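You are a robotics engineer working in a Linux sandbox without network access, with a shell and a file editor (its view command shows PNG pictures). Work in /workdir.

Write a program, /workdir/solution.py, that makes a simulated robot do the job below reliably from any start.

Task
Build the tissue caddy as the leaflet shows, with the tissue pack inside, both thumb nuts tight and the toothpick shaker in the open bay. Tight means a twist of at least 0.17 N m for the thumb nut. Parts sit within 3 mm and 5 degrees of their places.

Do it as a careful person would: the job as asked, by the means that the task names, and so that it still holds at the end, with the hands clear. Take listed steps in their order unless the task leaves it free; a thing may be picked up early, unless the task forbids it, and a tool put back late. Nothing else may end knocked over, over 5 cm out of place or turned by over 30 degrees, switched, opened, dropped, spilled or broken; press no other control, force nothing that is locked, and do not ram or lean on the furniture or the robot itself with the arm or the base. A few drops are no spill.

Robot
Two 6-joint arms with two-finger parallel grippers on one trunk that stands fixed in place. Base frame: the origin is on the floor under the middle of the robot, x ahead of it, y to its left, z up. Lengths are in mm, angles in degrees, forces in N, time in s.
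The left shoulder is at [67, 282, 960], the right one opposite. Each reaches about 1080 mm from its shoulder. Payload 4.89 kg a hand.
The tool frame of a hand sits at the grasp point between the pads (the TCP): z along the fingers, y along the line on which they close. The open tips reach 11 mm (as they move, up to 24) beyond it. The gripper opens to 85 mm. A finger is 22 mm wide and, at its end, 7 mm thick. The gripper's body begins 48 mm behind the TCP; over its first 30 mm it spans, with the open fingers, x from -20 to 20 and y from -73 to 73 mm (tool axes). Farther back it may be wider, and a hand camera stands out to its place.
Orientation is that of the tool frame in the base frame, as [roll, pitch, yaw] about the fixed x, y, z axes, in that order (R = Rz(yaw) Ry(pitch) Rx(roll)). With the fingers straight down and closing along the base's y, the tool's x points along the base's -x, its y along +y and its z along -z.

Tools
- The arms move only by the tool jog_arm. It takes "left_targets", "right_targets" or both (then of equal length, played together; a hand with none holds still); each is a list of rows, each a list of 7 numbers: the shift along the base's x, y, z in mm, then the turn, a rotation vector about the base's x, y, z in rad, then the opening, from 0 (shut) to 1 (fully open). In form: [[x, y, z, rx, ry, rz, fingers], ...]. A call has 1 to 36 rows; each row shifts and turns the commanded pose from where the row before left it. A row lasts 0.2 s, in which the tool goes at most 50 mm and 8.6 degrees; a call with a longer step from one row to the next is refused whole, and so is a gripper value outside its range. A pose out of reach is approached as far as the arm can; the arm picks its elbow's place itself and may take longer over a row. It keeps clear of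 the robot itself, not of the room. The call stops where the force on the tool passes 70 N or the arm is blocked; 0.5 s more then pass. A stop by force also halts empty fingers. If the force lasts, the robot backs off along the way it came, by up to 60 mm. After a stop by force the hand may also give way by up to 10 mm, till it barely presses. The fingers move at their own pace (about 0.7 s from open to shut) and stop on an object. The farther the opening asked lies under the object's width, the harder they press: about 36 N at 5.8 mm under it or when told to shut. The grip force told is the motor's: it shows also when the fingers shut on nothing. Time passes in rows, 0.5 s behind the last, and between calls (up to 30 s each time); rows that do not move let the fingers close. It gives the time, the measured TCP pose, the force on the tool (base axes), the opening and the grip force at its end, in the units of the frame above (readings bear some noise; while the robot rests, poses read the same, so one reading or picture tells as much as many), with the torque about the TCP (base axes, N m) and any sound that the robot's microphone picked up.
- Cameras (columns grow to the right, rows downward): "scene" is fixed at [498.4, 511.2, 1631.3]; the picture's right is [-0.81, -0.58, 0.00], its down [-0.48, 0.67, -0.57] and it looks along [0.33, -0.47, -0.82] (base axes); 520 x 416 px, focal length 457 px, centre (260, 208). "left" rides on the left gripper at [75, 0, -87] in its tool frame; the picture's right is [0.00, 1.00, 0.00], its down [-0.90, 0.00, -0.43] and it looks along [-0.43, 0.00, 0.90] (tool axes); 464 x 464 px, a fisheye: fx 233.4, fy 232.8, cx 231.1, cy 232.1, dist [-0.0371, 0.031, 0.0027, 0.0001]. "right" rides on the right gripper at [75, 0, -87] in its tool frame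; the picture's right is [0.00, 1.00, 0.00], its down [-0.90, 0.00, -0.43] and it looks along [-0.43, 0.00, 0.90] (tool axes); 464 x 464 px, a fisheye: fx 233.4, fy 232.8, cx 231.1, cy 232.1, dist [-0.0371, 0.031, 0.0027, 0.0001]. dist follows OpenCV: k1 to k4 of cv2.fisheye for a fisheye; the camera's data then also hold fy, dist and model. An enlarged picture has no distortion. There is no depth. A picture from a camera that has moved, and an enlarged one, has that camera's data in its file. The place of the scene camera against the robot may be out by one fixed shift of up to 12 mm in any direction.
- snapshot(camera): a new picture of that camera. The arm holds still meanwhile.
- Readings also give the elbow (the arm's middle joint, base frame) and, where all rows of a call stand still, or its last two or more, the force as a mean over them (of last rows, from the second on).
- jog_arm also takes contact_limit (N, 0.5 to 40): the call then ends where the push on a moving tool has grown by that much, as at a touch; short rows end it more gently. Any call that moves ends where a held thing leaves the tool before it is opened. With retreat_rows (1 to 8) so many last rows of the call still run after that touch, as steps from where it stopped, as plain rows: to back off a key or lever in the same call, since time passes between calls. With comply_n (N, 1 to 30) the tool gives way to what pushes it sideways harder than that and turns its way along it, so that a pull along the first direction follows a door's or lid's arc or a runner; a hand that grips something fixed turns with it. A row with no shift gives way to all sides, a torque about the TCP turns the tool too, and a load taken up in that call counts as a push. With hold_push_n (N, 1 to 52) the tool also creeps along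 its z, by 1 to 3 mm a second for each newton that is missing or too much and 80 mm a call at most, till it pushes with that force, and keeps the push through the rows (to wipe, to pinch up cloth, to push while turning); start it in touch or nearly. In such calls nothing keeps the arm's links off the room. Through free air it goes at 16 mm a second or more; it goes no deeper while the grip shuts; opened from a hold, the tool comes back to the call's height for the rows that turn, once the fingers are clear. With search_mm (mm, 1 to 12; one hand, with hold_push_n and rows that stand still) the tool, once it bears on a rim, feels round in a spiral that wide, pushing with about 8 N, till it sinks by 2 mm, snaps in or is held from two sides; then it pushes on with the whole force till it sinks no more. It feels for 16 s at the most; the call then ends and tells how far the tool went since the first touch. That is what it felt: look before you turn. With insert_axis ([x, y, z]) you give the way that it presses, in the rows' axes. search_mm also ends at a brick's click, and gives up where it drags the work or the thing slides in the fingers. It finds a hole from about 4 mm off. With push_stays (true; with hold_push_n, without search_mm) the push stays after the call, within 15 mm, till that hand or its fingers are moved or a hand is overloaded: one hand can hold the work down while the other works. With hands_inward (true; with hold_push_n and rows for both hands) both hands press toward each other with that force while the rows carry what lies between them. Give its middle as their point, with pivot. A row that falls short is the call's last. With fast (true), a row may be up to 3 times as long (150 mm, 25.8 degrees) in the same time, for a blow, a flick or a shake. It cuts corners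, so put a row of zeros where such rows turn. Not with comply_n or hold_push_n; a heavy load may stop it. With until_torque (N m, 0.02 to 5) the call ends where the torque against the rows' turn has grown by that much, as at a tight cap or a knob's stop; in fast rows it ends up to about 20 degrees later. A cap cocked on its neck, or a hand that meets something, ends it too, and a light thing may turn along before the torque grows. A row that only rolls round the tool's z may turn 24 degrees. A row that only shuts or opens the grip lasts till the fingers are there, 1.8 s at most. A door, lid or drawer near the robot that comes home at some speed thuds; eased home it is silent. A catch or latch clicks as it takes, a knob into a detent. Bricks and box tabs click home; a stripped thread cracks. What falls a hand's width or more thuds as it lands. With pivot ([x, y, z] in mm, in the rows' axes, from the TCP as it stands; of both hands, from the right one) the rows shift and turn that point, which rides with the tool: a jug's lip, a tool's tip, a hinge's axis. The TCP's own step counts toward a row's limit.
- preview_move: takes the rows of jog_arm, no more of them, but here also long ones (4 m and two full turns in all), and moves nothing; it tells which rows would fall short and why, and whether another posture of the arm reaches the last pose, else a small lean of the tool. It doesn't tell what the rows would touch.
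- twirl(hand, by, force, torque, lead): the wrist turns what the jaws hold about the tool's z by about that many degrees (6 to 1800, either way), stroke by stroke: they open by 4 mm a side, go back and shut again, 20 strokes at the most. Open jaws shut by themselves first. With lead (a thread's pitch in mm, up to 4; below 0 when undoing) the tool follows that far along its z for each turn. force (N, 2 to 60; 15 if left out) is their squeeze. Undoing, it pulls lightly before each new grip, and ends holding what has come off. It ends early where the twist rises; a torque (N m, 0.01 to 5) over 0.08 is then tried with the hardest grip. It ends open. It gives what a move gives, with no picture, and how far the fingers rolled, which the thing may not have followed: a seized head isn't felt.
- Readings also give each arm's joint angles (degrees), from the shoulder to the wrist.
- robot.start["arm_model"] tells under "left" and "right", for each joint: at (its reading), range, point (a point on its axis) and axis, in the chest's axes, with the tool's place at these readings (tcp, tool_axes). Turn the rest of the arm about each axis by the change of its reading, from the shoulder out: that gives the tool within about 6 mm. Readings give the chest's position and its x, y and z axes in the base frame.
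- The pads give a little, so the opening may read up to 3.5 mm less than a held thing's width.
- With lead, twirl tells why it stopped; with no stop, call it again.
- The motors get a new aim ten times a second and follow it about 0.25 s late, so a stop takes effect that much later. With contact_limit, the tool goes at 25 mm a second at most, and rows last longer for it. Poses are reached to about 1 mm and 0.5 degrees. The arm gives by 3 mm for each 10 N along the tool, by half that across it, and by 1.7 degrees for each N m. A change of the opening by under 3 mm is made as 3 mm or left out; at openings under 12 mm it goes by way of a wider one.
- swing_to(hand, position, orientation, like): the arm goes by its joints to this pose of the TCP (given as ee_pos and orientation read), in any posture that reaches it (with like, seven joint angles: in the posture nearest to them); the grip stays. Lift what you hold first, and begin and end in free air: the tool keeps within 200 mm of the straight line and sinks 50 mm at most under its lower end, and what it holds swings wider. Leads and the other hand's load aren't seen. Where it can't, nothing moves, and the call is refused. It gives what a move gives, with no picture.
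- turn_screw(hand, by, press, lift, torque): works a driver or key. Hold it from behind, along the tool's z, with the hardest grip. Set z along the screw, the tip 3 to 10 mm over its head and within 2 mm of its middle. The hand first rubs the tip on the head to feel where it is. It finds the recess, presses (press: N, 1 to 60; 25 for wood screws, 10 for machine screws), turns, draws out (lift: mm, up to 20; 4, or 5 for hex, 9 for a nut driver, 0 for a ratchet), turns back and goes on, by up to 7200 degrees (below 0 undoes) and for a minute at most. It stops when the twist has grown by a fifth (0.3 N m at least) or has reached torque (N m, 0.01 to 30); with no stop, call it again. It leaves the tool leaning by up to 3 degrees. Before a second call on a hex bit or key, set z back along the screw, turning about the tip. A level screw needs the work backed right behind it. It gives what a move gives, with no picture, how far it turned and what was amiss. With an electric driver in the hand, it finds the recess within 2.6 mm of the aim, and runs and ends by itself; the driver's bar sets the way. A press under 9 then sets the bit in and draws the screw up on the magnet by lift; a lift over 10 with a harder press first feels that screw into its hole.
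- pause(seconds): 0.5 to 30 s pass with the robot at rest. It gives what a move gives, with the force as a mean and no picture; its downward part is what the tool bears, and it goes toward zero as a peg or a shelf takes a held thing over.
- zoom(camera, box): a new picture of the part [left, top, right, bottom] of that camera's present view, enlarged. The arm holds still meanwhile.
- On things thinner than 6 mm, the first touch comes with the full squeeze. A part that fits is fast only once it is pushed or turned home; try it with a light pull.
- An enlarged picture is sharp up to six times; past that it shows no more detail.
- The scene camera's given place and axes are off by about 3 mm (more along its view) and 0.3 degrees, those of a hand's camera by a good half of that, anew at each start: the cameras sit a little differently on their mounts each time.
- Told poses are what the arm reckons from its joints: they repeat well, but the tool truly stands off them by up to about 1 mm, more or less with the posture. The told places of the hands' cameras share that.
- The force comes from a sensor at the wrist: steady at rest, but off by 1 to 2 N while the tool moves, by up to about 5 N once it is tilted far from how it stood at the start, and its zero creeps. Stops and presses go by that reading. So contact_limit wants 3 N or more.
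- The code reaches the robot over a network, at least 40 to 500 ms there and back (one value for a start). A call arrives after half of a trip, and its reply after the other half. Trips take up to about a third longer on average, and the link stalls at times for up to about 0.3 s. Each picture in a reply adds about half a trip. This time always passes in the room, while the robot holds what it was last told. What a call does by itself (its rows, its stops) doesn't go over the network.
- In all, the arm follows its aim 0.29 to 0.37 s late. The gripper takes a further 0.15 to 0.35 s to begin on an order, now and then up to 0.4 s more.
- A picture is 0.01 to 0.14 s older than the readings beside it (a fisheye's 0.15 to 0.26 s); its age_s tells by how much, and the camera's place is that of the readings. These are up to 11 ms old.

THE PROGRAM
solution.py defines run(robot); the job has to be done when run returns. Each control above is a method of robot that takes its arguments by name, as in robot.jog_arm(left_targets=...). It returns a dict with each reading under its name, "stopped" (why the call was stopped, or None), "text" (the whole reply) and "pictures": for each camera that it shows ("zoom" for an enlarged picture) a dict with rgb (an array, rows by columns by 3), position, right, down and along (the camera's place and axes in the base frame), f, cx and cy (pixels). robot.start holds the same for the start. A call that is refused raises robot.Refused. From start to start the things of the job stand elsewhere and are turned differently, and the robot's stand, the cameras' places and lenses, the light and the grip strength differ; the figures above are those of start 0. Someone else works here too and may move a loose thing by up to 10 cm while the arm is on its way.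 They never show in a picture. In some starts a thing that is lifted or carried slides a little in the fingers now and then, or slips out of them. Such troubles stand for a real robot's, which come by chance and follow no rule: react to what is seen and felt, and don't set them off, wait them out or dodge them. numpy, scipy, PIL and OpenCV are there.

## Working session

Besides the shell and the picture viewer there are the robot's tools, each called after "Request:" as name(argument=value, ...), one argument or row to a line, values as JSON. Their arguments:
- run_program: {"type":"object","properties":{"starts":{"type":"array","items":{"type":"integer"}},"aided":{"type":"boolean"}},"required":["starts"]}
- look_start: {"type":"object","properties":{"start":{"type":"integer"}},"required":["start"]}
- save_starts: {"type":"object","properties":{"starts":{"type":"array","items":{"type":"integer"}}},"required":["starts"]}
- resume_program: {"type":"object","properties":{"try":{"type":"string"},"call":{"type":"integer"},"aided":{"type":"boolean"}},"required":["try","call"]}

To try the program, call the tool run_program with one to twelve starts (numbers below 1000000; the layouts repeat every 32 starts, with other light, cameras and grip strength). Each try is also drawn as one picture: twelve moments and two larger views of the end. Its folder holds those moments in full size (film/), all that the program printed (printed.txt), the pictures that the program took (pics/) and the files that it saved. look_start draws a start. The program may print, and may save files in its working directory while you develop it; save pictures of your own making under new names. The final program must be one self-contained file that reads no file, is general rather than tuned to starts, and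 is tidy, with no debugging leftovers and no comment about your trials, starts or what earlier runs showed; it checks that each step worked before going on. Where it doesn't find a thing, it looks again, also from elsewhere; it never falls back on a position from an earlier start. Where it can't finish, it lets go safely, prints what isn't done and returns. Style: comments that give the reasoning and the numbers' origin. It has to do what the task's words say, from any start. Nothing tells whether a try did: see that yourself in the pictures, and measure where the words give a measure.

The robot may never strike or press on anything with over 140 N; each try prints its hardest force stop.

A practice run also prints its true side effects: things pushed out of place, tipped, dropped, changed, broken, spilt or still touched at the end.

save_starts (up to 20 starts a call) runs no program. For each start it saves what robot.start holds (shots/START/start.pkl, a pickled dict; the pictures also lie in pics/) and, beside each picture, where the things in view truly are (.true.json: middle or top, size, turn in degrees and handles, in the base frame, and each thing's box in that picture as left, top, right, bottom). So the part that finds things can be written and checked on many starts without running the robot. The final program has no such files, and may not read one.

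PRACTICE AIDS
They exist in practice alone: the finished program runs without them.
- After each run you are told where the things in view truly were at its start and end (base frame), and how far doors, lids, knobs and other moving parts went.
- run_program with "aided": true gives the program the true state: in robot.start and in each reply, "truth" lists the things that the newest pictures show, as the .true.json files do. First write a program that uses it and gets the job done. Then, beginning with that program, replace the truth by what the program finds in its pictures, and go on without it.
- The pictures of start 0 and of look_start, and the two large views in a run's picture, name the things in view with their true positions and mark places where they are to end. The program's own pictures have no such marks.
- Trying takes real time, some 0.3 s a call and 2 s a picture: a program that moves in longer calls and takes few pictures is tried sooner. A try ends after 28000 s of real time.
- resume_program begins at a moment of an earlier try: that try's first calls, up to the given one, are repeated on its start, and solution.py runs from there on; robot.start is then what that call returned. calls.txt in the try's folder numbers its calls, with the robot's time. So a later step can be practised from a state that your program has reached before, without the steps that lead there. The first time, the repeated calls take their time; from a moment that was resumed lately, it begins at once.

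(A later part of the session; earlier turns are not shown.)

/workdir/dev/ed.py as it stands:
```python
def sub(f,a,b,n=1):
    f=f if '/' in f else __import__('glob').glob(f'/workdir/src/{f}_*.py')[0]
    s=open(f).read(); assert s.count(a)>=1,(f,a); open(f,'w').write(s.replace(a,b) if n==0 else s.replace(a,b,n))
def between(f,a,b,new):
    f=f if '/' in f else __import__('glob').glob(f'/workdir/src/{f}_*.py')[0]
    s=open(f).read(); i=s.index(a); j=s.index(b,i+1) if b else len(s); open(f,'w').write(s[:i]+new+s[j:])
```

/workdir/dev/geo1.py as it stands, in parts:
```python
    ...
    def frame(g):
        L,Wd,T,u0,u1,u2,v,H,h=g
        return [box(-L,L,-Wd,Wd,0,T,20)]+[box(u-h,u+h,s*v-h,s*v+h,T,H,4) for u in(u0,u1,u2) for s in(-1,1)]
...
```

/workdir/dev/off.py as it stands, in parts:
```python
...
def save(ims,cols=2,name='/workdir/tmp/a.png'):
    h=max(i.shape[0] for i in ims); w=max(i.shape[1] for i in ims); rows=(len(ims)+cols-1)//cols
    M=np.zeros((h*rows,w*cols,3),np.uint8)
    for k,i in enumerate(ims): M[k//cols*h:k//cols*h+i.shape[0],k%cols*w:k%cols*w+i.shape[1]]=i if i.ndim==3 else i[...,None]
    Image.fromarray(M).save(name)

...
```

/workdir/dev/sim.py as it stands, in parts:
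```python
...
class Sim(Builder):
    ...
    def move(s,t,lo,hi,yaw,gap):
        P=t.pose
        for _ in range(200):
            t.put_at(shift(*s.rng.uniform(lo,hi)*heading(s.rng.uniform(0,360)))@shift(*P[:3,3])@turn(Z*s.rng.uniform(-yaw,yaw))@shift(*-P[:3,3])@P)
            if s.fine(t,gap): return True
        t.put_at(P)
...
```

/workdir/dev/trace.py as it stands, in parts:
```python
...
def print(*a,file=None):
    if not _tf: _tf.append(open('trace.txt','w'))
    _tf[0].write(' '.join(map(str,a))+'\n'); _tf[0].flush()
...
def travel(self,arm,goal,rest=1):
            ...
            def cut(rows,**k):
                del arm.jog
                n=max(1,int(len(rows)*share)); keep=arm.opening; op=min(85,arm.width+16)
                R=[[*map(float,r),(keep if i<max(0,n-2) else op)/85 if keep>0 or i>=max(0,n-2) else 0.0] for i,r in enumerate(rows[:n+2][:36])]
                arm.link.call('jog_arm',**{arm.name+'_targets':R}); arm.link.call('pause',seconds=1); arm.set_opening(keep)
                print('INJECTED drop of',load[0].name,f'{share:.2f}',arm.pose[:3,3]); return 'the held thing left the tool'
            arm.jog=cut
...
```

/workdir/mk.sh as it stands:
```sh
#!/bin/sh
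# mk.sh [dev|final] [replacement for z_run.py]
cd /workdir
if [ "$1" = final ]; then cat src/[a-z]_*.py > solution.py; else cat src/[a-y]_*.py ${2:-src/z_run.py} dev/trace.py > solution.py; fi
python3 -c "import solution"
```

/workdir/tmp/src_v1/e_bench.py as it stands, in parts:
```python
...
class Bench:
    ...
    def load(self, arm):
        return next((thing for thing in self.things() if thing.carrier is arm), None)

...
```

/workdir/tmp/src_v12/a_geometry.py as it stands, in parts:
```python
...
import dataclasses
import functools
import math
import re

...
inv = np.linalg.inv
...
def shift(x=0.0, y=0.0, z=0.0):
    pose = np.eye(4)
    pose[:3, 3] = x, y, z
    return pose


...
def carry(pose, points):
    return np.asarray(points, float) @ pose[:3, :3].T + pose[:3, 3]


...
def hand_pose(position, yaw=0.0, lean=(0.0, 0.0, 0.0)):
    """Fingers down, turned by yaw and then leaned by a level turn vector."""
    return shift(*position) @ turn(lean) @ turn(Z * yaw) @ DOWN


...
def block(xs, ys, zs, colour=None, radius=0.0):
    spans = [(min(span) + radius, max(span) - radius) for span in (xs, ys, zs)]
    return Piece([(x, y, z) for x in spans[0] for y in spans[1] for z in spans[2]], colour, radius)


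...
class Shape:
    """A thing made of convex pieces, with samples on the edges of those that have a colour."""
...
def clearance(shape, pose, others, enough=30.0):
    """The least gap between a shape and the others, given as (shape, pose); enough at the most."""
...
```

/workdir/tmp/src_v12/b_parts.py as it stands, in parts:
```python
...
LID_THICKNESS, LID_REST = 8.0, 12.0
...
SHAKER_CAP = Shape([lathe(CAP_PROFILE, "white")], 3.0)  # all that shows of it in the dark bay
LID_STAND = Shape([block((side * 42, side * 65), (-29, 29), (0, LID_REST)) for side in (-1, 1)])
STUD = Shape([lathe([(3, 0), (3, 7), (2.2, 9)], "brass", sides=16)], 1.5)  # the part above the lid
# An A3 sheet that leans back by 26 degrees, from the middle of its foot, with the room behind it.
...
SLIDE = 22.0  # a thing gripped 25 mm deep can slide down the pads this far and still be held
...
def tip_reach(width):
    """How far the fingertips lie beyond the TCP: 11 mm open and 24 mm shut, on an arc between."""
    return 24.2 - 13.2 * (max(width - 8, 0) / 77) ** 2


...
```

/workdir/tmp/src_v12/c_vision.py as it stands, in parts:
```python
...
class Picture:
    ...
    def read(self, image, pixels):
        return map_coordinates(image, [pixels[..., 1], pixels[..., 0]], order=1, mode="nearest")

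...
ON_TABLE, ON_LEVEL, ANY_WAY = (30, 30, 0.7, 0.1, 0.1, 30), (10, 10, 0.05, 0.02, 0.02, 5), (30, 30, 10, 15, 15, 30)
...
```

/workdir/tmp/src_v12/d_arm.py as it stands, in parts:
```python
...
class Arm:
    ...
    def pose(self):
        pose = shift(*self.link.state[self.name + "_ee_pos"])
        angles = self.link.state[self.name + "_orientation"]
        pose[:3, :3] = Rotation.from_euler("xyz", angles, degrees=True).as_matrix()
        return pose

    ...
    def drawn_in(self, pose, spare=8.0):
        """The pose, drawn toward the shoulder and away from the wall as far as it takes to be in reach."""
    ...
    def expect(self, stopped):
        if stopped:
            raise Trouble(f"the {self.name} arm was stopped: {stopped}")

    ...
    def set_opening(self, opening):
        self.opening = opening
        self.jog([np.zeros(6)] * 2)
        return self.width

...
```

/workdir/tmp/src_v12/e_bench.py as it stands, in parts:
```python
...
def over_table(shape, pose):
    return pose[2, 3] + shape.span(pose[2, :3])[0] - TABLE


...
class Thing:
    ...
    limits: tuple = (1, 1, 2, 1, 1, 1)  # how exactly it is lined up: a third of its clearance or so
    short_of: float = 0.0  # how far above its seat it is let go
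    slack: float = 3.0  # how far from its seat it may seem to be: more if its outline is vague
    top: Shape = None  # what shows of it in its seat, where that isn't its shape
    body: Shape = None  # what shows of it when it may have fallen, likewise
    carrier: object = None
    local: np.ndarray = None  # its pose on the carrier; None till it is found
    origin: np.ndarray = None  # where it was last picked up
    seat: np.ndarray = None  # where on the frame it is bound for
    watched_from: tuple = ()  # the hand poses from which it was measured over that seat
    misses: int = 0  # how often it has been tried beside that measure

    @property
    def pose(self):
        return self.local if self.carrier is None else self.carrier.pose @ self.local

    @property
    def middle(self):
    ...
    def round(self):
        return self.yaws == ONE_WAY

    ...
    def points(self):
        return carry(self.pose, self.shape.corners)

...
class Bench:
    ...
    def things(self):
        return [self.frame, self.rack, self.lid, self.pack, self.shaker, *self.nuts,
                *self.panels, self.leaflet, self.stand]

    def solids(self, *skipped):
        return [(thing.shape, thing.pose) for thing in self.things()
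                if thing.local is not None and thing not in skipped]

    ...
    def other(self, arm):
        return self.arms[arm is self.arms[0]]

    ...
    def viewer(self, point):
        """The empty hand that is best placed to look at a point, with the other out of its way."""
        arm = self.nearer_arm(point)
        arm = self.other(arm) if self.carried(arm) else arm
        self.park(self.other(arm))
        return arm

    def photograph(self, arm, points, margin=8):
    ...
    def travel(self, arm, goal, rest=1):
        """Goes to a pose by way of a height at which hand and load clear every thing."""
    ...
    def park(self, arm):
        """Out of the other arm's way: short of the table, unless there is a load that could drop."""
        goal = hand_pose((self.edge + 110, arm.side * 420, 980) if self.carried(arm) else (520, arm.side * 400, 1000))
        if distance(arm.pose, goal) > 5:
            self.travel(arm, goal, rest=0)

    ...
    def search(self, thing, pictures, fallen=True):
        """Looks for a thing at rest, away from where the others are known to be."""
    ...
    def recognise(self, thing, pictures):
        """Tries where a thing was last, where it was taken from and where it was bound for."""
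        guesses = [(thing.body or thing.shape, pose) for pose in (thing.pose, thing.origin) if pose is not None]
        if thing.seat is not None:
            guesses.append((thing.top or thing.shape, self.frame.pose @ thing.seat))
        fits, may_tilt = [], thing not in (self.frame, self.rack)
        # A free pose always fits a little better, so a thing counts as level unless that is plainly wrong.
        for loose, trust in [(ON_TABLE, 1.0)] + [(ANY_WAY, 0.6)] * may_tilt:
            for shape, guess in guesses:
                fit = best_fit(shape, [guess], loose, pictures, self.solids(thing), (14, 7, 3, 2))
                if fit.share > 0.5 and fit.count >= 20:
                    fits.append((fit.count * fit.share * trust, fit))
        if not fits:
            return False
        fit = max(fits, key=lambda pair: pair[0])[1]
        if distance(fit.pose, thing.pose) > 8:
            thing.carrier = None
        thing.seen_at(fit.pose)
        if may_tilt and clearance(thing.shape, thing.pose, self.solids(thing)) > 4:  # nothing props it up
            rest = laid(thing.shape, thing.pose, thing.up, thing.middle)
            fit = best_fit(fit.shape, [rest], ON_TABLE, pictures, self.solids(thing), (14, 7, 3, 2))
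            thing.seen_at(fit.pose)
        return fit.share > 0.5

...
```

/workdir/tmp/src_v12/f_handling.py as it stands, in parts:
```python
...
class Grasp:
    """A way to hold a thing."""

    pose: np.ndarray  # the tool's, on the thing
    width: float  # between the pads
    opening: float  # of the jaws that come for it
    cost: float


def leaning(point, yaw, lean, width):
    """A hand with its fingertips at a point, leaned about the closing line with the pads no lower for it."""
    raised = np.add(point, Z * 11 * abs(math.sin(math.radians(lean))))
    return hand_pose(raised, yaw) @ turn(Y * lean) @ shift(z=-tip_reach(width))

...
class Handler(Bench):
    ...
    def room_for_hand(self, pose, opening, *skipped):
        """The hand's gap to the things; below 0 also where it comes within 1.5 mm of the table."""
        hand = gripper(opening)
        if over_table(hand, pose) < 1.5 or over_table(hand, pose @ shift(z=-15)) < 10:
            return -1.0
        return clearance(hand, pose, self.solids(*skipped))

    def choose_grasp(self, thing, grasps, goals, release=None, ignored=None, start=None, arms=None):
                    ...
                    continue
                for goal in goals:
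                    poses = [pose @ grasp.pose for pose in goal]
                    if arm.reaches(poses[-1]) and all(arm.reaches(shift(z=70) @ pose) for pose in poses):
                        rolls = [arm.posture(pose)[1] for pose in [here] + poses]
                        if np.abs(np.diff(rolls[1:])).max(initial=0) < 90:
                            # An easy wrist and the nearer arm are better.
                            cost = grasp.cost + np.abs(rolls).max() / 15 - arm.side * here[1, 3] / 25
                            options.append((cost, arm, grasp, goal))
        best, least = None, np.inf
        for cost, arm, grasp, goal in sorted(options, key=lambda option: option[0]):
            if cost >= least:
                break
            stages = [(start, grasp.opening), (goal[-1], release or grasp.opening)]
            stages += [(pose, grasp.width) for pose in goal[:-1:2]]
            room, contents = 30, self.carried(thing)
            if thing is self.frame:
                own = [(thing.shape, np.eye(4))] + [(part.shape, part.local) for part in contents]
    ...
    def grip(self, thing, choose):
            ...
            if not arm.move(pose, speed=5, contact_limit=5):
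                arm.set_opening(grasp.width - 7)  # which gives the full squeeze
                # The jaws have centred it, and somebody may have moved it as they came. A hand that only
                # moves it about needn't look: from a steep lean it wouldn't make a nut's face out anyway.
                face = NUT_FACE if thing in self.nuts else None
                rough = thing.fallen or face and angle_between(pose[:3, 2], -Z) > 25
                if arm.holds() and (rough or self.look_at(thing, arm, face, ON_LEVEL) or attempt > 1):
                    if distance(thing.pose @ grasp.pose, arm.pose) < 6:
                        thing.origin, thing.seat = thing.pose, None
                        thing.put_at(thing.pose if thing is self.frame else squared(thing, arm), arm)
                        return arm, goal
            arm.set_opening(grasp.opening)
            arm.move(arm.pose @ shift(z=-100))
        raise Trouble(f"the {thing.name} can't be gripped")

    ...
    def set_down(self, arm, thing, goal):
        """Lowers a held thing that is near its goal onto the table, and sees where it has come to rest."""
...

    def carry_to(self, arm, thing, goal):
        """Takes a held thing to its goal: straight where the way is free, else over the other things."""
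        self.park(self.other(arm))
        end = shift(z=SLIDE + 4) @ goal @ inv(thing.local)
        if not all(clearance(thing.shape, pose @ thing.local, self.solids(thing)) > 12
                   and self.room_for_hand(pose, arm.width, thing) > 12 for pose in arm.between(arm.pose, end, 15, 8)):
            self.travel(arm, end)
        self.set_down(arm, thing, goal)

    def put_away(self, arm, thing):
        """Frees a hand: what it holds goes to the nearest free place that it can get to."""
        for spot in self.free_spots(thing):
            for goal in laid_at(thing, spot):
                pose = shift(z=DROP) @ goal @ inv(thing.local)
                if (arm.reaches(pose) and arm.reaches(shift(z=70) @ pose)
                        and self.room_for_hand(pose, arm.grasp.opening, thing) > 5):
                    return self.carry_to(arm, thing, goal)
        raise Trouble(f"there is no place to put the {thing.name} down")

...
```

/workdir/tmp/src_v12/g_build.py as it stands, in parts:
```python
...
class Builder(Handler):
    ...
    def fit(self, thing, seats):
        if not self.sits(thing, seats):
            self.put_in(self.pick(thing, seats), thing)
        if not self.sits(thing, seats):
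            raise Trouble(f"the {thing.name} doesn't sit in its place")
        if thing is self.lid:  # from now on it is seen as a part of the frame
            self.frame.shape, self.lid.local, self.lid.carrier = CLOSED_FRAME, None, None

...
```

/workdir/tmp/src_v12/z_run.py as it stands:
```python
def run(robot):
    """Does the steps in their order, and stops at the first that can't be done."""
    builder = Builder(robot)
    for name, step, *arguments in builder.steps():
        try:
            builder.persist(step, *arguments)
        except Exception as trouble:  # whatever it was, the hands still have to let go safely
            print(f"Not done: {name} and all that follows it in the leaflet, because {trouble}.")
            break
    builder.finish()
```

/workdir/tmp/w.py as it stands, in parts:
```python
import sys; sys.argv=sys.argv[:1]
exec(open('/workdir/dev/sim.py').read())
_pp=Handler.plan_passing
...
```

```bash
cd /workdir && ls runs | cut -c1-3 | uniq -c | awk '{printf "%s:%s ",$2,$1}'; echo; for d in runs/0[2-5]*_start*; do [ -f $d/trace.txt ] && ! grep -q INJECTED $d/trace.txt && [ $(grep -c "survey" $d/trace.txt) -gt 0 ] && echo "$(basename $d) $(awk '/ fit [a-z]| fit_nut | set_aside /{cur=$3" "$4" "$5} /left the tool/{printf "[%s] ",cur} /Not done/{printf "FAIL:%s",substr($0,1,120)}' $d/trace.txt)"; done > tmp/slips.txt; wc -l tmp/slips.txt; grep -c "\[" tmp/slips.txt; grep -o "\[[^]]*\]" tmp/slips.txt | sort | uniq -c; grep FAIL tmp/slips.txt | cut -c1-220
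```

```text
002:1 004:1 005:1 006:1 007:1 008:1 009:1 010:1 011:1 012:1 013:1 014:6 015:3 016:1 017:1 018:1 019:1 020:12 021:4 022:8 023:6 024:6 025:12 026:4 027:1 028:4 029:12 030:5 031:12 032:12 033:12 034:8 035:12 036:8 037:10 038:1 039:1 040:1 041:1 042:1 043:1 044:1 045:10 046:10 047:3 048:10 049:12 050:4 051:1 052:1 053:12 054:12 055:2 056:1 
140 tmp/slips.txt
32
     13 [fit cross panel]
     14 [fit lid ]
      6 [fit long panel]
      2 [fit shaker ]
      8 [fit short panel]
      4 [fit tissue pack]
     26 [fit_nut thumb nut]
      2 [p[19, 20]
      2 [p[20]
      2 [p[36]
      2 [p[58, 57]
      1 [p[96, 95]
      4 [set_aside cross panel]
      6 [set_aside shaker ]
     18 [set_aside thumb nut]
      2 [set_aside tissue pack]
021_start32 FAIL:Not done: the shaker and all that follows it in the leaflet, because the shaker doesn't go home.
021_start33 [fit_nut thumb nut] [fit_nut thumb nut] [fit_nut thumb nut] [fit_nut thumb nut] [fit_nut thumb nut] [fit_nut thumb nut] FAIL:Not done: the thumb nuts and all that follows it in the leaflet, because the frame 
021_start34 FAIL:Not done: the shaker and all that follows it in the leaflet, because the shaker is lost.
021_start35 FAIL:Not done: the shaker and all that follows it in the leaflet, because the shaker is lost.
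022_start34 [fit_nut thumb nut] [fit_nut thumb nut] [fit_nut thumb nut] [fit_nut thumb nut] FAIL:Not done: the thumb nuts and all that follows it in the leaflet, because the thread doesn't take the thumb nut.
022_start43 [set_aside thumb nut] [set_aside thumb nut] [fit_nut thumb nut] [fit_nut thumb nut] FAIL:Not done: the thumb nuts and all that follows it in the leaflet, because the thread doesn't take the thumb nut.
025_start65 [fit cross panel] [fit cross panel] FAIL:Not done: the cross panels and all that follows it in the leaflet, because the cross panel doesn't go home.
025_start72 [set_aside shaker ] [set_aside shaker ] [set_aside shaker ] [p[58, 57] 0.86] [p[58, 57] 0.86] [set_aside cross panel] [set_aside cross panel] [fit cross panel] [fit cross panel] [fit cross panel] FAIL:Not don
029_start109 FAIL:Not done: the thumb nuts and all that follows it in the leaflet, because no grasp of the thumb nut suits its place.
031_start137 FAIL:Not done: the cross panels and all that follows it in the leaflet, because there is no way to move the cross panel.
032_start164 [fit cross panel] [fit cross panel] [p[96, 95] 0.93] [fit shaker ] [fit shaker ] FAIL:Not done: the shaker and all that follows it in the leaflet, because the shaker is lost.
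046_start31 FAIL:Not done: the thumb nuts and all that follows it in the leaflet, because there is no way to move the thumb nut.
```

```bash
cd /workdir && python3 - <<'EOF'
import json,glob
for f in sorted(glob.glob('shots/*/pics/*scene.true.json'))[:6]:
    d=json.load(open(f)); L=d if isinstance(d,list) else d.get('things',d)
    for t in L:
        if 'lid' in t['name'] or 'shaker' in t['name']: print(f[6:9],{k:v for k,v in t.items() if k!='box'})
EOF
python3 - <<'EOF'
from PIL import Image
a=Image.open('/workdir/runs/054_start339/pics/545_zoom.png').convert('RGB'); b=Image.open('/workdir/runs/054_start343/pics/606_zoom.png').convert('RGB');c=Image.open('/workdir/runs/054_start343/pics/392_zoom.png').convert('RGB')
print(a.size)
im=Image.new('RGB',(1500,500)); 
for i,x in enumerate((a,b,c)): im.paste(x.resize((500,500)),(500*i,0))
im.save('/workdir/tmp/a.png')
EOF
```

```text
0/p {'name': 'slotted lid', 'centre': [875.0, -266.0, 756.0], 'size': [166.0, 100.0, 8.0], 'yaw': -62.0, 'tilt': 0, 'foot_top_z': [752.0, 760.0]}
0/p {'name': 'toothpick shaker', 'centre': [1000.0, 28.0, 783.0], 'size': [40.0, 40.0, 86.0], 'yaw': 18.0, 'tilt': 0, 'foot_top_z': [740.0, 826.0]}
1/p {'name': 'slotted lid', 'centre': [933.0, -326.0, 756.0], 'size': [166.0, 100.0, 8.0], 'yaw': -58.0, 'tilt': 0, 'foot_top_z': [752.0, 760.0]}
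1/p {'name': 'toothpick shaker', 'centre': [751.0, -19.0, 783.0], 'size': [40.0, 40.0, 86.0], 'yaw': 64.0, 'tilt': 0, 'foot_top_z': [740.0, 826.0]}
10/ {'name': 'slotted lid', 'centre': [920.0, -365.0, 756.0], 'size': [166.0, 100.0, 8.0], 'yaw': -83.0, 'tilt': 0, 'foot_top_z': [752.0, 760.0]}
10/ {'name': 'toothpick shaker', 'centre': [764.0, -126.0, 783.0], 'size': [40.0, 40.0, 86.0], 'yaw': -97.0, 'tilt': 0, 'foot_top_z': [740.0, 826.0]}
10/ {'name': 'lid rest', 'centre': [920.0, -365.0, 746.0], 'size': [130.0, 58.0, 12.0], 'yaw': -83.0, 'tilt': 0, 'foot_top_z': [740.0, 752.0]}
11/ {'name': 'slotted lid', 'centre': [847.0, -313.0, 756.0], 'size': [166.0, 100.0, 8.0], 'yaw': -105.0, 'tilt': 0, 'foot_top_z': [752.0, 760.0]}
11/ {'name': 'toothpick shaker', 'centre': [967.0, 142.0, 783.0], 'size': [40.0, 40.0, 86.0], 'yaw': 45.0, 'tilt': 0, 'foot_top_z': [740.0, 826.0]}
11/ {'name': 'lid rest', 'centre': [847.0, -313.0, 746.0], 'size': [130.0, 58.0, 12.0], 'yaw': -105.0, 'tilt': 0, 'foot_top_z': [740.0, 752.0]}
12/ {'name': 'slotted lid', 'centre': [895.0, -334.0, 756.0], 'size': [166.0, 100.0, 8.0], 'yaw': -95.0, 'tilt': 0, 'foot_top_z': [752.0, 760.0]}
12/ {'name': 'toothpick shaker', 'centre': [648.0, 78.0, 783.0], 'size': [40.0, 40.0, 86.0], 'yaw': -32.0, 'tilt': 0, 'foot_top_z': [740.0, 826.0]}
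13/ {'name': 'slotted lid', 'centre': [948.0, -342.0, 756.0], 'size': [166.0, 100.0, 8.0], 'yaw': -74.0, 'tilt': 0, 'foot_top_z': [752.0, 760.0]}
13/ {'name': 'toothpick shaker', 'centre': [984.0, 41.0, 783.0], 'size': [40.0, 40.0, 86.0], 'yaw': -151.0, 'tilt': 0, 'foot_top_z': [740.0, 826.0]}
(464, 464)
```

View /workdir/tmp/a.png

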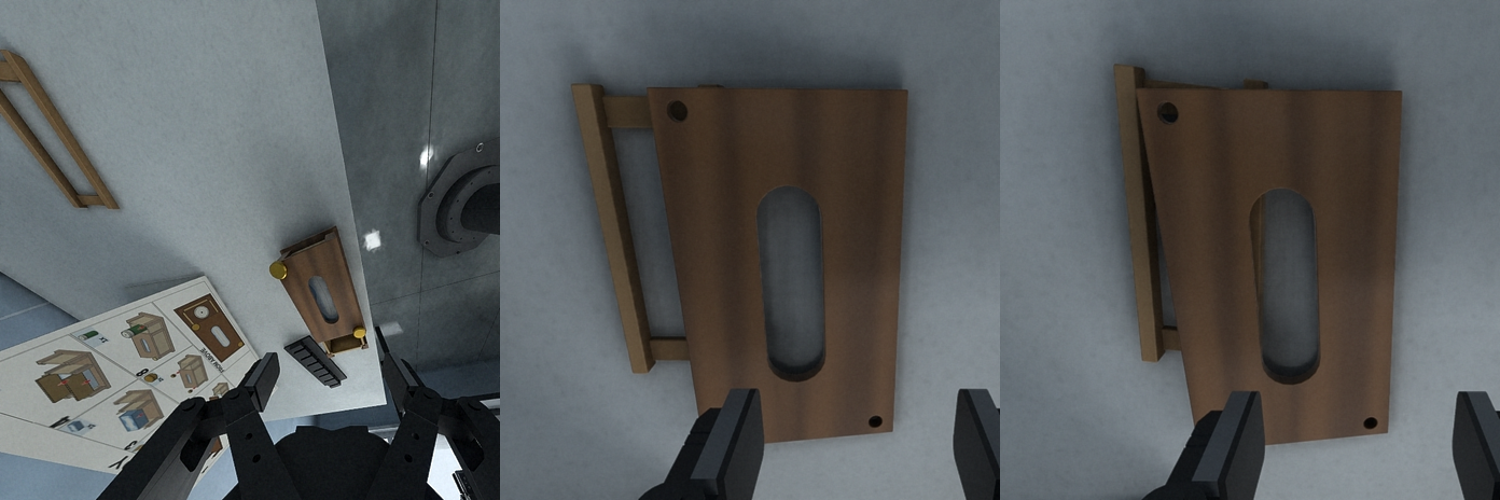

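```bash
cd /workdir && for d in runs/0[2-5]*_start*; do [ -f $d/trace.txt ] && grep -q "INJECTED drop" $d/trace.txt && echo "$(basename $d) $(grep "INJECTED drop\|Not done" $d/trace.txt | sed 's/INJECTED drop of //; s/ *\[.*//; s/Not done.*because/FAIL/' | tr '\n' ';')"; done | cut -c1-200; cat dev/z_mix.py; cat dev/many.sh; sed -n 1,30p dev/sim.py | cut -c1-200
```

```text
024_start1 shaker 0.63;FAIL the shaker is lost.;
024_start10 thumb nut 0.53;FAIL the thumb nut isn't where it was.;
024_start4 shaker 0.91;FAIL the shaker is lost.;
024_start5 thumb nut 0.66;shaker 0.44;
024_start6 thumb nut 0.56;thumb nut 0.57;shaker 0.62;FAIL the shaker is lost.;
024_start8 shaker 0.74;FAIL the shaker is lost.;
028_start96 INJECTED drop cross panel;INJECTED drop long panel;FAIL the long panel is lost.;INJECTED drop short panel;
028_start97 INJECTED drop cross panel;INJECTED drop long panel;INJECTED drop short panel;
028_start98 INJECTED drop cross panel;INJECTED drop long panel;INJECTED drop short panel;
028_start99 INJECTED drop cross panel;INJECTED drop long panel;INJECTED drop short panel;
030_start100 INJECTED drop tissue pack;
030_start101 INJECTED drop tissue pack;
030_start109 INJECTED drop tissue pack;FAIL the tissue pack can't be gripped.;
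030_start110 INJECTED drop tissue pack;
030_start98 INJECTED drop tissue pack;
034_start226 INJECTED drop tissue pack;
034_start231 INJECTED drop tissue pack;
034_start48 INJECTED drop tissue pack;FAIL the tissue pack can't be gripped.;
034_start49 INJECTED drop tissue pack;
034_start50 INJECTED drop tissue pack;
034_start51 INJECTED drop tissue pack;FAIL the tissue pack isn't where it was.;
034_start52 INJECTED drop tissue pack;
035_start47 INJECTED drop tissue pack;FAIL the tissue pack isn't where it was.;
035_start48 INJECTED drop tissue pack;
035_start49 INJECTED drop tissue pack;
035_start50 INJECTED drop tissue pack;
035_start51 INJECTED drop tissue pack;
035_start52 INJECTED drop tissue pack;
035_start53 INJECTED drop tissue pack;
035_start64 INJECTED drop tissue pack;
035_start65 INJECTED drop tissue pack;
035_start70 INJECTED drop tissue pack;
035_start72 INJECTED drop tissue pack;
035_start81 INJECTED drop tissue pack;
036_start47 INJECTED drop tissue pack;
036_start51 INJECTED drop tissue pack;
036_start66 INJECTED drop tissue pack;
036_start67 INJECTED drop tissue pack;
036_start74 INJECTED drop tissue pack;
036_start76 INJECTED drop tissue pack;
036_start79 INJECTED drop tissue pack;
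036_start83 INJECTED drop tissue pack;
047_start0 INJECTED drop long panel;INJECTED drop short panel;
047_start3 INJECTED drop long panel;INJECTED drop short panel;
047_start30 INJECTED drop long panel;INJECTED drop short panel;
def run(robot):
    builder = Builder(robot)
    rng=np.random.default_rng(int(robot.start['left_ee_pos'][0]*10))
    moved=False
    for name, step, *arguments in builder.steps():
        if step==builder.fit and arguments[0] is builder.pack:
            p=builder.pack
            try:
                arm=builder.pick(p,arguments[1])
                spots=[s for s in builder.free_spots(p) if s[0]>builder.edge+110] or builder.free_spots(p)
                spot=spots[rng.integers(min(len(spots),10))]
                yaw=yaw_and_lean(arm.pose)[0]
                for s in rng.permutation([60,-60]):
                    g=arm.drawn_in(hand_pose(spot+Z*120,yaw,heading(yaw)*s))
                    if arm.reaches(g,2): break
                builder.travel(arm,g)
                arm.set_opening(85); arm.link.call('pause',seconds=1); print('INJECTED drop',p.name,spot)
                builder.recover(False)
            except Trouble as t: print('setup failed',t)
        if step==builder.fit and arguments[0] is builder.lid:
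            try:
                grasps=[dataclasses.replace(g,pose=p.local@g.pose) for p in builder.panels for g in usual_grasps(p)]
                f=builder.frame
                for d in (90,70,50,30):
                    way=[shift(x)@f.pose for x in range(0,d+1,10)]
                    if all(clearance(FRAME,w,builder.solids(f,*builder.carried(f)))>10 for w in way) and builder.choose_grasp(f,grasps,[way]): break
                arm,way=builder.grip(f,lambda:builder.choose_grasp(f,grasps,[way]))
                arm.glide([pose@inv(f.local) for pose in way[1:]]); builder.release(arm,f,arm.grasp.opening); builder.find_again(f); print('INJECTED move',d)
            except Exception as t: print('setup failed',t)
        try:
            builder.persist(step, *arguments)
        except Trouble as trouble:
            print(f"Not done: {name} and all that follows it in the leaflet, because {trouble}.")
            break
    builder.finish()
#!/bin/sh
# many.sh mode first last tag
cd /workdir
python3 dev/sim.py $1 "range($2,$3,2)" > tmp/sim_$4_0.txt 2>&1 &
python3 dev/sim.py $1 "range($2+1,$3,2)" > tmp/sim_$4_1.txt 2>&1
wait
cat tmp/sim_$4_?.txt > tmp/sim_$4.txt; rm tmp/sim_$4_?.txt
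echo "$(grep -c ' ok ' tmp/sim_$4.txt) ok of $(wc -l < tmp/sim_$4.txt)"; grep "FAIL\|REACH\|NO VIEWS" tmp/sim_$4.txt | cut -c1-300
"""Kinematic dry run of the planner: no vision, no physics. sim.py FIRST LAST [mode]"""
import os; os.environ['OMP_NUM_THREADS']=os.environ['OPENBLAS_NUM_THREADS']='1'
import glob,pickle,time,sys,signal,traceback
for f in sorted(glob.glob(os.environ.get('SRC','/workdir/src')+'/[a-y]_*.py')): exec(compile(open(f).read(),f,'exec'))
np.set_printoptions(precision=1,suppress=True,linewidth=200); cv2.setNumThreads(1)
LAY=pickle.load(open('/workdir/tmp/layouts.pkl','rb'))
class Stop(BaseException): pass
class Robot:
    class Refused(Exception): pass
    def __init__(s,start): s.start=start
    def jog_arm(s,**k):
        out={'stopped':None}
        for arm in s.b.arms:
            rows=k.get(arm.name+'_targets')
            if not rows: continue
            P=arm.pose
            for r in rows:
                P=shift(*(P[:3,3]+r[:3]))@turn(np.degrees(r[3:6]))@shift(*-P[:3,3])@P
            reach,roll,_=arm.posture(P)
            if reach<-2 or abs(roll)>175: s.b.notes.append(f'REACH {arm.name} {reach:.0f} {roll:.0f} {P[:3,3]} in {[f.name for f in traceback.extract_stack()[-8:-4]]}')
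            out[arm.name+'_ee_pos']=P[:3,3]; out[arm.name+'_orientation']=Rotation.from_matrix(P[:3,:3]).as_euler('xyz',degrees=True)
            out[arm.name+'_gripper_width']=rows[-1][6]*85+(7 if arm.grasp and abs(rows[-1][6]*85+7-arm.grasp.width)<.01 else 0)
        s.b.calls+=1
        return out
    def twirl(s,**k): return {'stopped':'torque asked for','fingers rolled':2000}
Arm.holds=lambda s:True
Arm.settle=lambda s,*a:None
class Sim(Builder):
    def __init__(s,seed,mode):
        s.rng=g=np.random.default_rng(seed); o=LAY[seed%32]; r=Robot(o['start']); r.b=s; super().__init__(r)
```

```bash
cd /workdir && python3 - <<'EOF'
import glob,re,numpy as np
# how long does a moved thing stay wrong in my map? (first mismatch seen in a picture, and what the program was doing)
n=0
for d in sorted(glob.glob('runs/0[2-5]*_start*')):
    try: L=open(d+'/trace.txt').read().split('\n')
    except: continue
    if any('INJECTED' in l for l in L) or not any('!! truth' in l for l in L): continue
    n+=1; cur=''; lastslip=-99
    for i,l in enumerate(L):
        m=re.match(r'\[(\d+) \d+s\] (fit|fit_nut|set_aside|bring_frame|read_rack|calibrate|survey) ?(.*)',l)
        if m: cur=m[2]+' '+m[3].strip()
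        if 'left the tool' in l or 'lost what' in l: lastslip=i
        m=re.search(r'!! truth ([a-z ]+) \[(.*?)\] yaw.* tilt (\S+) off \[(.*?)\]',l)
        if m:
            off=np.array(m[4].split(),float)
            if np.hypot(*off[:2])>20 and abs(off[2])<6 and i-lastslip>60: print(d[5:],m[1],off.round(),'during',cur)
print(n)
EOF
```

```text
020_start34 tissue pack [-37.  53.   1.] during fit _pack
020_start38 tissue pack [10. 50.  2.] during set_aside tissue pack
021_start32 thumb nut [ 59. -43.  -0.] during set_aside thumb nut
021_start33 lid [-28. -64.   0.] during fit _nut thumb nut
021_start33 long panel [-12. -70.  -1.] during fit _nut thumb nut
021_start33 long panel [-69.  28.   5.] during fit _nut thumb nut
021_start33 short panel [-89. 113.   1.] during fit _nut thumb nut
022_start43 thumb nut [-55. -46.  -0.] during fit _nut thumb nut
023_start0 thumb nut [  7. -42.  -0.] during set_aside thumb nut
023_start0 thumb nut [-56. -10.   4.] during set_aside thumb nut
023_start11 thumb nut [-27.  29.  -0.] during set_aside thumb nut
023_start2 thumb nut [24. 26. -0.] during set_aside thumb nut
023_start2 thumb nut [-86.  17.  -0.] during set_aside thumb nut
023_start2 thumb nut [-32.  30.  -5.] during set_aside thumb nut
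023_start2 thumb nut [32.  5.  4.] during set_aside thumb nut
023_start3 thumb nut [-24.   6.   4.] during set_aside thumb nut
023_start7 thumb nut [-27. -12.  -0.] during set_aside thumb nut
023_start7 thumb nut [10. 18. -0.] during set_aside thumb nut
023_start7 thumb nut [ 17. -40.  -0.] during set_aside thumb nut
023_start7 thumb nut [-37.  35.  -2.] during set_aside thumb nut
023_start9 thumb nut [27. 40. -3.] during set_aside thumb nut
023_start9 thumb nut [ -7. -39.  -0.] during set_aside thumb nut
025_start64 tissue pack [ 50. -74.   4.] during fit tissue pack
025_start71 thumb nut [ 57. -79.  -0.] during fit _nut thumb nut
029_start111 thumb nut [19. 80. -0.] during set_aside thumb nut
029_start79 tissue pack [-23. -50.  -0.] during fit tissue pack
031_start130 thumb nut [-62.  56.  -0.] during set_aside thumb nut
031_start134 thumb nut [-31. -38.  -0.] during set_aside thumb nut
031_start136 frame [ 40. -24.   0.] during set_aside shaker
031_start137 cross panel [ 23. -39.   0.] during calibrate 
031_start137 cross panel [-25.  44.   0.] during calibrate 
031_start137 long panel [ 39. -67.   0.] during calibrate 
031_start137 short panel [-57. 100.   0.] during calibrate 
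031_start138 tissue pack [ 42. -89.  -0.] during fit tissue pack
031_start141 tissue pack [ 21. -55.  -0.] during fit tissue pack
032_start172 thumb nut [-70.  63.  -0.] during set_aside thumb nut
033_start19 thumb nut [43. 44. -0.] during fit _nut thumb nut
037_start256 thumb nut [-15.  79.  -0.] during fit _nut thumb nut
037_start277 thumb nut [32. 55. -0.] during set_aside thumb nut
046_start25 tissue pack [ 26. -97.  -0.] during fit tissue pack
046_start26 thumb nut [ 37. -37.  -0.] during set_aside thumb nut
052_start314 thumb nut [-3. 23.  4.] during 
053_start332 thumb nut [ 52. -50.  -0.] during set_aside thumb nut
89
```

```bash
cd /workdir && sed -n 30,140p dev/sim.py | cut -c1-230
```

```text
        s.rng=g=np.random.default_rng(seed); o=LAY[seed%32]; r=Robot(o['start']); r.b=s; super().__init__(r)
        s.notes,s.calls,s.mode=[],0,mode; s.edge,s.ends=o['edge'],o['ends']; s.arms[1].least_y=s.ends[0]-20; s.rack.shape=RACK
        nuts=list(s.nuts)
        for n,T in o['things']:
            if n.endswith(' panel'): t=new_panel(n.split()[0]); s.panels.append(t); t.put_at(T,s.rack)
            else: t=nuts.pop(0) if n=='thumb nut' else next(t for t in s.things() if t.name==n); t.put_at(T)
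        s.lid.put_at(s.lid.pose,None)
        for t in (s.frame,s.pack,s.shaker,*s.nuts): t.put_at(shift(*g.normal(0,1.5,2))@t.pose)
        if 'r' in mode:   # new layout
            for t in (s.shaker,*s.nuts): t.local=None
            s.move(s.frame,0,70,20,25); s.move(s.pack,0,70,180,25)
            for t in (s.shaker,*s.nuts):
                t.put_at(place(800,0,TABLE,g.uniform(0,360)))
                for _ in range(999):
                    t.put_at(place(g.uniform(s.edge+20,1025),g.uniform(-320,290),TABLE,g.uniform(0,360)))
                    if s.fine(t,25): break
        s.shoves=set(g.choice(16,g.integers(1,3),replace=False)) if 'm' in mode else set(); s.grips=0
        s.drop={int(g.integers(0,14))} if 'd' in mode else set()
    def fine(s,t,gap):
        p=t.points(); others=s.solids(t,*s.carried(t))
        near=min(np.linalg.norm(t.middle[:2]-a.base[:2]) for a in s.arms)
        return p[:,0].min()>s.edge+3 and near<1025 and p[:,1].min()>s.ends[0]+60 and p[:,1].max()<s.ends[1]-30 and clearance(t.shape,t.pose,others)>gap
    def move(s,t,lo,hi,yaw,gap):
        P=t.pose
        for _ in range(200):
            t.put_at(shift(*s.rng.uniform(lo,hi)*heading(s.rng.uniform(0,360)))@shift(*P[:3,3])@turn(Z*s.rng.uniform(-yaw,yaw))@shift(*-P[:3,3])@P)
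            if s.fine(t,gap): return True
        t.put_at(P)
    def photograph(s,*a,**k): return None
    def look_at(s,*a,**k): return True
    def grip(s,thing,choose):
        s.grips+=1
        if s.grips-1 in s.shoves and choose():
            t=thing if thing.carrier is None and thing is not s.lid and thing not in s.panels else s.frame
            if s.move(t,50,100,8,12): s.notes.append(f'moved {t.name} to {level_place(t.pose)}'); raise Trouble('moved')
        return super().grip(thing,choose)
    def find_again(s,t):
        s.look_around(t.middle,110+t.shape.size/2)
        if t.carrier is None:
            if (t.round or t is s.pack) and not s.close_views(t): s.notes.append('NO VIEWS '+t.name)
            t.put_at(shift(*s.rng.normal(0,2 if t is s.frame else .7,2))@t.pose)
    def measure(s,arm,t):
        if s.grips-1 in s.drop and t is not s.lid:
            s.drop.clear(); a,b_=t.origin[:2,3],t.middle[:2]
            for _ in range(300):
                rest,_y=(R:=t.rests(0))[s.rng.integers(t in s.panels,len(R))]
                t.put_at(place(*(a+(b_-a)*s.rng.uniform(0,1)+s.rng.normal(0,40,2)),0,s.rng.uniform(0,360))@rest)
                if s.fine(t,4): break
            else: t.put_at(laid(t.shape,t.pose,t.up,s.free_spots(t)[0]))
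            s.notes.append(f'dropped {t.name} at {t.middle} up {t.up}'); s.doubted.add(t); raise Trouble('moved')
        s.view(s.other(arm),s.watch(arm,t),None); s.park(s.other(arm))
    def feel_in(s,arm,t,h): arm.move(s.over_seat(t,h)); arm.move(s.over_seat(t,t.short_of)); return 0
    def press_home(s,*a): pass
    def start_nut(s,arm,nut):
        if 'n' in s.mode and not hasattr(nut,'was'):
            nut.was=1
            for _ in range(3000):
                rest,_y=(R:=nut.rests(0))[s.rng.integers(len(R))]
                nut.put_at(place(*(s.frame.middle[:2]+s.rng.normal(0,110,2)),0,s.rng.uniform(0,360))@rest)
                if s.fine(nut,float(os.environ.get('GAP',1))) and not s.fine(nut,25) and nut.middle[0]>s.edge+15 and not any(sh.gap(p,nut.middle)<0 for sh,p in s.solids(nut)): break
            s.notes.append(f'dropped nut at {carry(inv(s.frame.pose),nut.middle)} gap {clearance(NUT,nut.pose,s.solids(nut)):.0f} rest {angle_between(nut.up,Z):.0f}'); s.doubted.add(nut); raise Trouble('moved')
        hover=s.over_seat(nut,28); yaw=yaw_and_lean(hover)[0]+arm.posture(hover)[1]+140
        s.park(s.other(arm)); s.travel(arm,hand_pose(hover[:3,3],yaw)); arm.move(hand_pose(hover[:3,3]-Z*23,yaw))
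        s.release(arm,nut,nut.opening,s.frame); nut.put_at(s.frame.pose@shift(z=NUT_RUN)@nut.seat,s.frame)
    def drag(s,t): s.notes.append('drag '+t.name); return super().drag(t)
    def set_aside(s,t,*a,**k): s.notes.append('aside '+t.name); return super().set_aside(t,*a,**k)
    def persist(s,step,*a):
        def st(*a):
            try: return step(*a)
            except Trouble as e:
                if str(e)!='moved':
                    s.notes.append('TROUBLE '+str(e))
                    if sum(n=='TROUBLE '+str(e) for n in s.notes)>=s.patience: raise Stop(str(e))
                raise
        return super().persist(st,*a)
    patience=int(os.environ.get('PAT',1))
    def go(s):
        for name,step,*a in s.steps():
            if step not in (s.survey,s.calibrate,s.read_rack): s.persist(step,*a)
        s.finish()
def alarm(*a): raise Stop('timeout')
signal.signal(signal.SIGALRM,alarm)
def trial(seed,mode):
    s=Sim(seed,mode); t0=time.process_time(); signal.alarm(int(os.environ.get('LIMIT',150)))
    try: s.go(); end='ok'
    except (Stop,Trouble) as e: end='FAIL '+str(e)
    except Exception: end='FAIL '+traceback.format_exc()[-600:]
    signal.alarm(0); s.end=end; s.cpu=time.process_time()-t0
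    return s
if __name__=='__main__' and len(sys.argv)>1:
    mode=sys.argv[1]
    for seed in eval(sys.argv[2]):
        s=trial(seed,mode)
        print(mode,seed,seed%32,s.end,f'{s.cpu:.0f}s',s.calls,'|','; '.join(s.notes),flush=True)
```

```bash
cd /workdir && python3 - <<'EOF'
import glob,re,numpy as np
rows=[]
for d in sorted(glob.glob('runs/0[3-5]*_start*')):
    try: L=open(d+'/trace.txt').read().split('\n')
    except: continue
    for i,l in enumerate(L):
        m=re.match(r'\[(\d+) \d+s\] find_again (.*)',l)
        if not m or m[2].strip() in('frame','rack'): continue
        B=[];tr=''
        for k in L[i+1:i+14]:
            b=re.search(r'best \S+ p\[.*?\] (\S+) n(\d+) d \[(.*)\]',k)
            if b: B.append((float(b[1]),int(b[2]),np.array(b[3].split(),float)))
            elif '!! truth' in k: tr+=re.search(r'tilt \S+',k)[0]+' '
            elif 'jog_arm' in k: pass
            else: break
        n=len(B)//2
        if n<1: continue
        f=lambda S:max([(s*c,s,c,dd) for s,c,dd in S if s>.5 and c>=20] or [(0,0,0,np.zeros(6))],key=lambda x:x[0])
        a,b=f(B[:n]),f(B[n:2*n])
        if b[0]*.9-20>a[0]>=b[0]*.6 or (b[0]*.9-20<a[0]<b[0]*.6): print('CHANGE',d[5:],m[2],f'{a[0]:.0f} {b[0]:.0f}',b[3][3:5].round(0),tr)
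        if a[0]>0: rows.append((m[2].strip(),b[0]/a[0]))
for n in sorted({r[0] for r in rows}): v=[r[1] for r in rows if r[0]==n]; print(n,len(v),np.percentile(v,[10,50,90,100]).round(2))
EOF
```

```text
CHANGE 034_start48 cross panel 51 82 [-1. -1.] 
CHANGE 056_start343 lid 179 291 [ -3. -12.] 
CHANGE 056_start343 lid 268 331 [  0. -10.] 
cross panel 22 [1.   1.13 1.53 1.73]
lid 4 [0.98 1.12 1.51 1.62]
long panel 9 [0.99 1.   1.16 1.2 ]
shaker 49 [1.02 1.08 1.18 1.28]
short panel 7 [1.   1.03 1.25 1.26]
tissue pack 81 [0.93 1.   1.05 1.26]
```

```bash
cd /workdir && cat > tmp/e.py <<'EOF'
import sys; sys.path.insert(0,'/workdir/dev')
from ed import *
sub('a','import functools\n','import functools\nimport itertools\n')
sub('b','''LID_STAND = Shape([block((side * 42, side * 65), (-29, 29), (0, LID_REST)) for side in (-1, 1)])
''','''LID_STAND = Shape([block((-65, 65), (side * 21, side * 29), (0, LID_REST)) for side in (-1, 1)]
                  + [block((side * 48, side * 62), (-29, 29), (0, LID_REST - 2)) for side in (-1, 1)])
''')
sub('e','''        # A free pose always fits a little better, so a thing counts as level unless that is plainly wrong.
        for loose, trust in [(ON_TABLE, 1.0)] + [(ANY_WAY, 0.6)] * may_tilt:
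''','''        # A free pose can always take in some stray edges, so it has to win by a tenth and by 20 points.
        for loose, trust, strays in [(ON_TABLE, 1.0, 0)] + [(ANY_WAY, 0.9, 20)] * may_tilt:
''')
sub('e','fit.count * fit.share * trust, fit','fit.count * fit.share * trust - strays, fit')
sub('e','''    seat: np.ndarray = None  # where on the frame it is bound for
''','''    failed: tuple = ()  # the grasps that haven't taken hold of it since then
    seat: np.ndarray = None  # where on the frame it is bound for
''')
sub('f','''    opening: float  # of the jaws that come for it
    cost: float
''','''    opening: float  # of the jaws that come for it
    cost: float

    def like(self, other):
        """Whether both put the fingertips in much the same places."""
        own, others = (carry(grasp.pose, Z * tip_reach(grasp.width)) for grasp in (self, other))
        return np.linalg.norm(own - others) < 8 and abs(self.pose[:3, 1] @ other.pose[:3, 1]) > 0.9
''')
sub('f','''                            options.append((cost, arm, grasp, goal))
''','''                            options.append((cost + doubt, arm, grasp, goal))
''')
sub('f','''                    continue
                for goal in goals:
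''','''                    continue
                doubt = 4 * sum(map(grasp.like, thing.failed)) ** 2  # one failure may be chance
                for goal in goals:
''')
sub('f','thing.origin, thing.seat = thing.pose, None','thing.origin, thing.seat, thing.failed = thing.pose, None, ()')
sub('f','''                        return arm, goal
            arm.set_opening(grasp.opening)
''','''                        return arm, goal
            thing.failed += (grasp,)
            arm.set_opening(grasp.opening)
''')
between('f','    def carry_to(','    def put_away(','''    def skim(self, arm, thing, goal):
        """Takes a loaded hand toward a goal without rising, as far as the way is free; True if that is all of it.

        What falls from low down stays where it lands."""
        def free(pose):
            load, others = pose @ thing.local, self.solids(thing)
            gaps = (clearance(thing.shape, load, others), over_table(thing.shape, load),
                    self.room_for_hand(pose, arm.width, thing))
            return min(gaps) > 12 and clearance(thing.shape, shift(z=-SLIDE) @ load, others) > 0

        self.park(self.other(arm))
        rise = max(0, (goal @ thing.local - thing.pose)[2, 3])
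        way = arm.between(arm.pose, shift(z=-rise) @ goal, 15, 8)
        part = list(itertools.takewhile(free, way))
        # Ending 30 mm short of what is in the way leaves room for the fingers, should it fall there.
        for end in (part if len(part) == len(way) else part[:-2])[-1:]:
            arm.expect(arm.move(end, speed=24))
        return len(part) == len(way)

    def carry_to(self, arm, thing, goal):
        """Takes a held thing to its goal: straight where the way is free, else over the other things."""
        end = shift(z=SLIDE + 4) @ goal @ inv(thing.local)
        if not self.skim(arm, thing, end):
            self.travel(arm, end)
        self.set_down(arm, thing, goal)

''')
sub('g','''        self.park(self.other(arm))
        self.travel(arm, arm.drawn_in(hover), rest=2)
''','''        self.skim(arm, thing, arm.drawn_in(hover))
        self.travel(arm, arm.drawn_in(hover), rest=2)
''')
sub('g','''        self.park(self.other(arm))
        seat = self.frame.pose @ nut.seat
        guesses''','''        self.skim(arm, nut, hand_pose(hover[:3, 3], yaw))
        seat = self.frame.pose @ nut.seat
        guesses''')
sub('/workdir/dev/sim.py',"s.park(s.other(arm)); s.travel(arm,hand_pose(hover[:3,3],yaw))","s.skim(arm,nut,hand_pose(hover[:3,3],yaw)); s.travel(arm,hand_pose(hover[:3,3],yaw))")
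sub('/workdir/dev/sim.py',"    def drag(s,t)","""    def skim(s,arm,t,g):
        P=arm.pose; r=super().skim(arm,t,g)
        if os.environ.get('SKIM'): s.notes.append(f'skim {t.name[:6]} {np.linalg.norm((arm.pose-P)[:2,3]):.0f}/{np.linalg.norm((g-P)[:2,3]):.0f}'+(f' z{carry(arm.grasp.pose,Z*tip_reach(36))[2]:.0f}' if t is s.lid else ''))
        return r
    def drag(s,t)""")
EOF
python3 tmp/e.py && ./mk.sh final && SKIM=1 python3 dev/sim.py p "range(0,32,3)" | sed 's/skim \(cross\|long\|short\) *p* 0\/[0-9]*; //g' | cut -c1-330
```

```text
p 0 0 ok 10s 194 | skim tissue 0/221; skim lid 142/374 z2; skim thumb  0/82; aside thumb nut; skim thumb  131/131; skim thumb  21/162; skim shaker 85/210
p 3 3 ok 14s 192 | aside thumb nut; skim thumb  113/113; skim tissue 0/291; skim lid 36/335 z2; skim thumb  0/268; skim thumb  0/171; skim shaker 7/204
p 6 6 ok 14s 213 | aside tissue pack; skim tissue 52/295; skim tissue 37/368; skim lid 138/436 z2; skim thumb  7/83; aside thumb nut; skim thumb  134/134; skim thumb  26/147; skim shaker 36/144
p 9 9 ok 12s 178 | skim tissue 36/219; skim lid 80/319 z2; skim thumb  0/224; skim thumb  0/138; skim shaker 35/169
p 12 12 ok 21s 209 | aside thumb nut; skim thumb  87/87; skim tissue 124/379; skim lid 126/386 z2; aside thumb nut; skim thumb  146/146; skim thumb  0/198; skim thumb  0/159; skim shaker 47/201
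p 15 15 ok 18s 211 | aside thumb nut; skim thumb  99/99; aside thumb nut; skim thumb  139/139; skim tissue 37/280; skim lid 50/241 z2; skim thumb  0/180; skim thumb  19/86; skim shaker 0/238
p 18 18 ok 12s 195 | aside thumb nut; skim thumb  95/95; skim tissue 51/421; skim lid 0/336 z2; skim thumb  10/120; skim thumb  12/160; skim shaker 49/167
p 21 21 ok 10s 194 | aside thumb nut; skim thumb  59/59; skim tissue 37/383; skim lid 0/359 z2; skim thumb  4/158; skim thumb  155/547; skim shaker 123/391
p 24 24 ok 14s 194 | aside shaker; skim shaker 52/52; skim tissue 52/370; skim lid 65/362 z2; skim thumb  0/264; skim thumb  36/162; skim shaker 7/151
p 27 27 ok 12s 193 | skim tissue 80/263; skim lid 94/333 z2; aside thumb nut; skim thumb  144/144; skim thumb  0/161; skim thumb  0/144; skim shaker 185/310
p 30 30 ok 23s 231 | aside shaker; skim shaker 176/176; skim tissue 51/306; skim lid 51/335 z2; aside thumb nut; skim thumb  152/152; skim thumb  40/105; aside thumb nut; skim thumb  117/117; skim thumb  3/93; skim shaker 33/197
```

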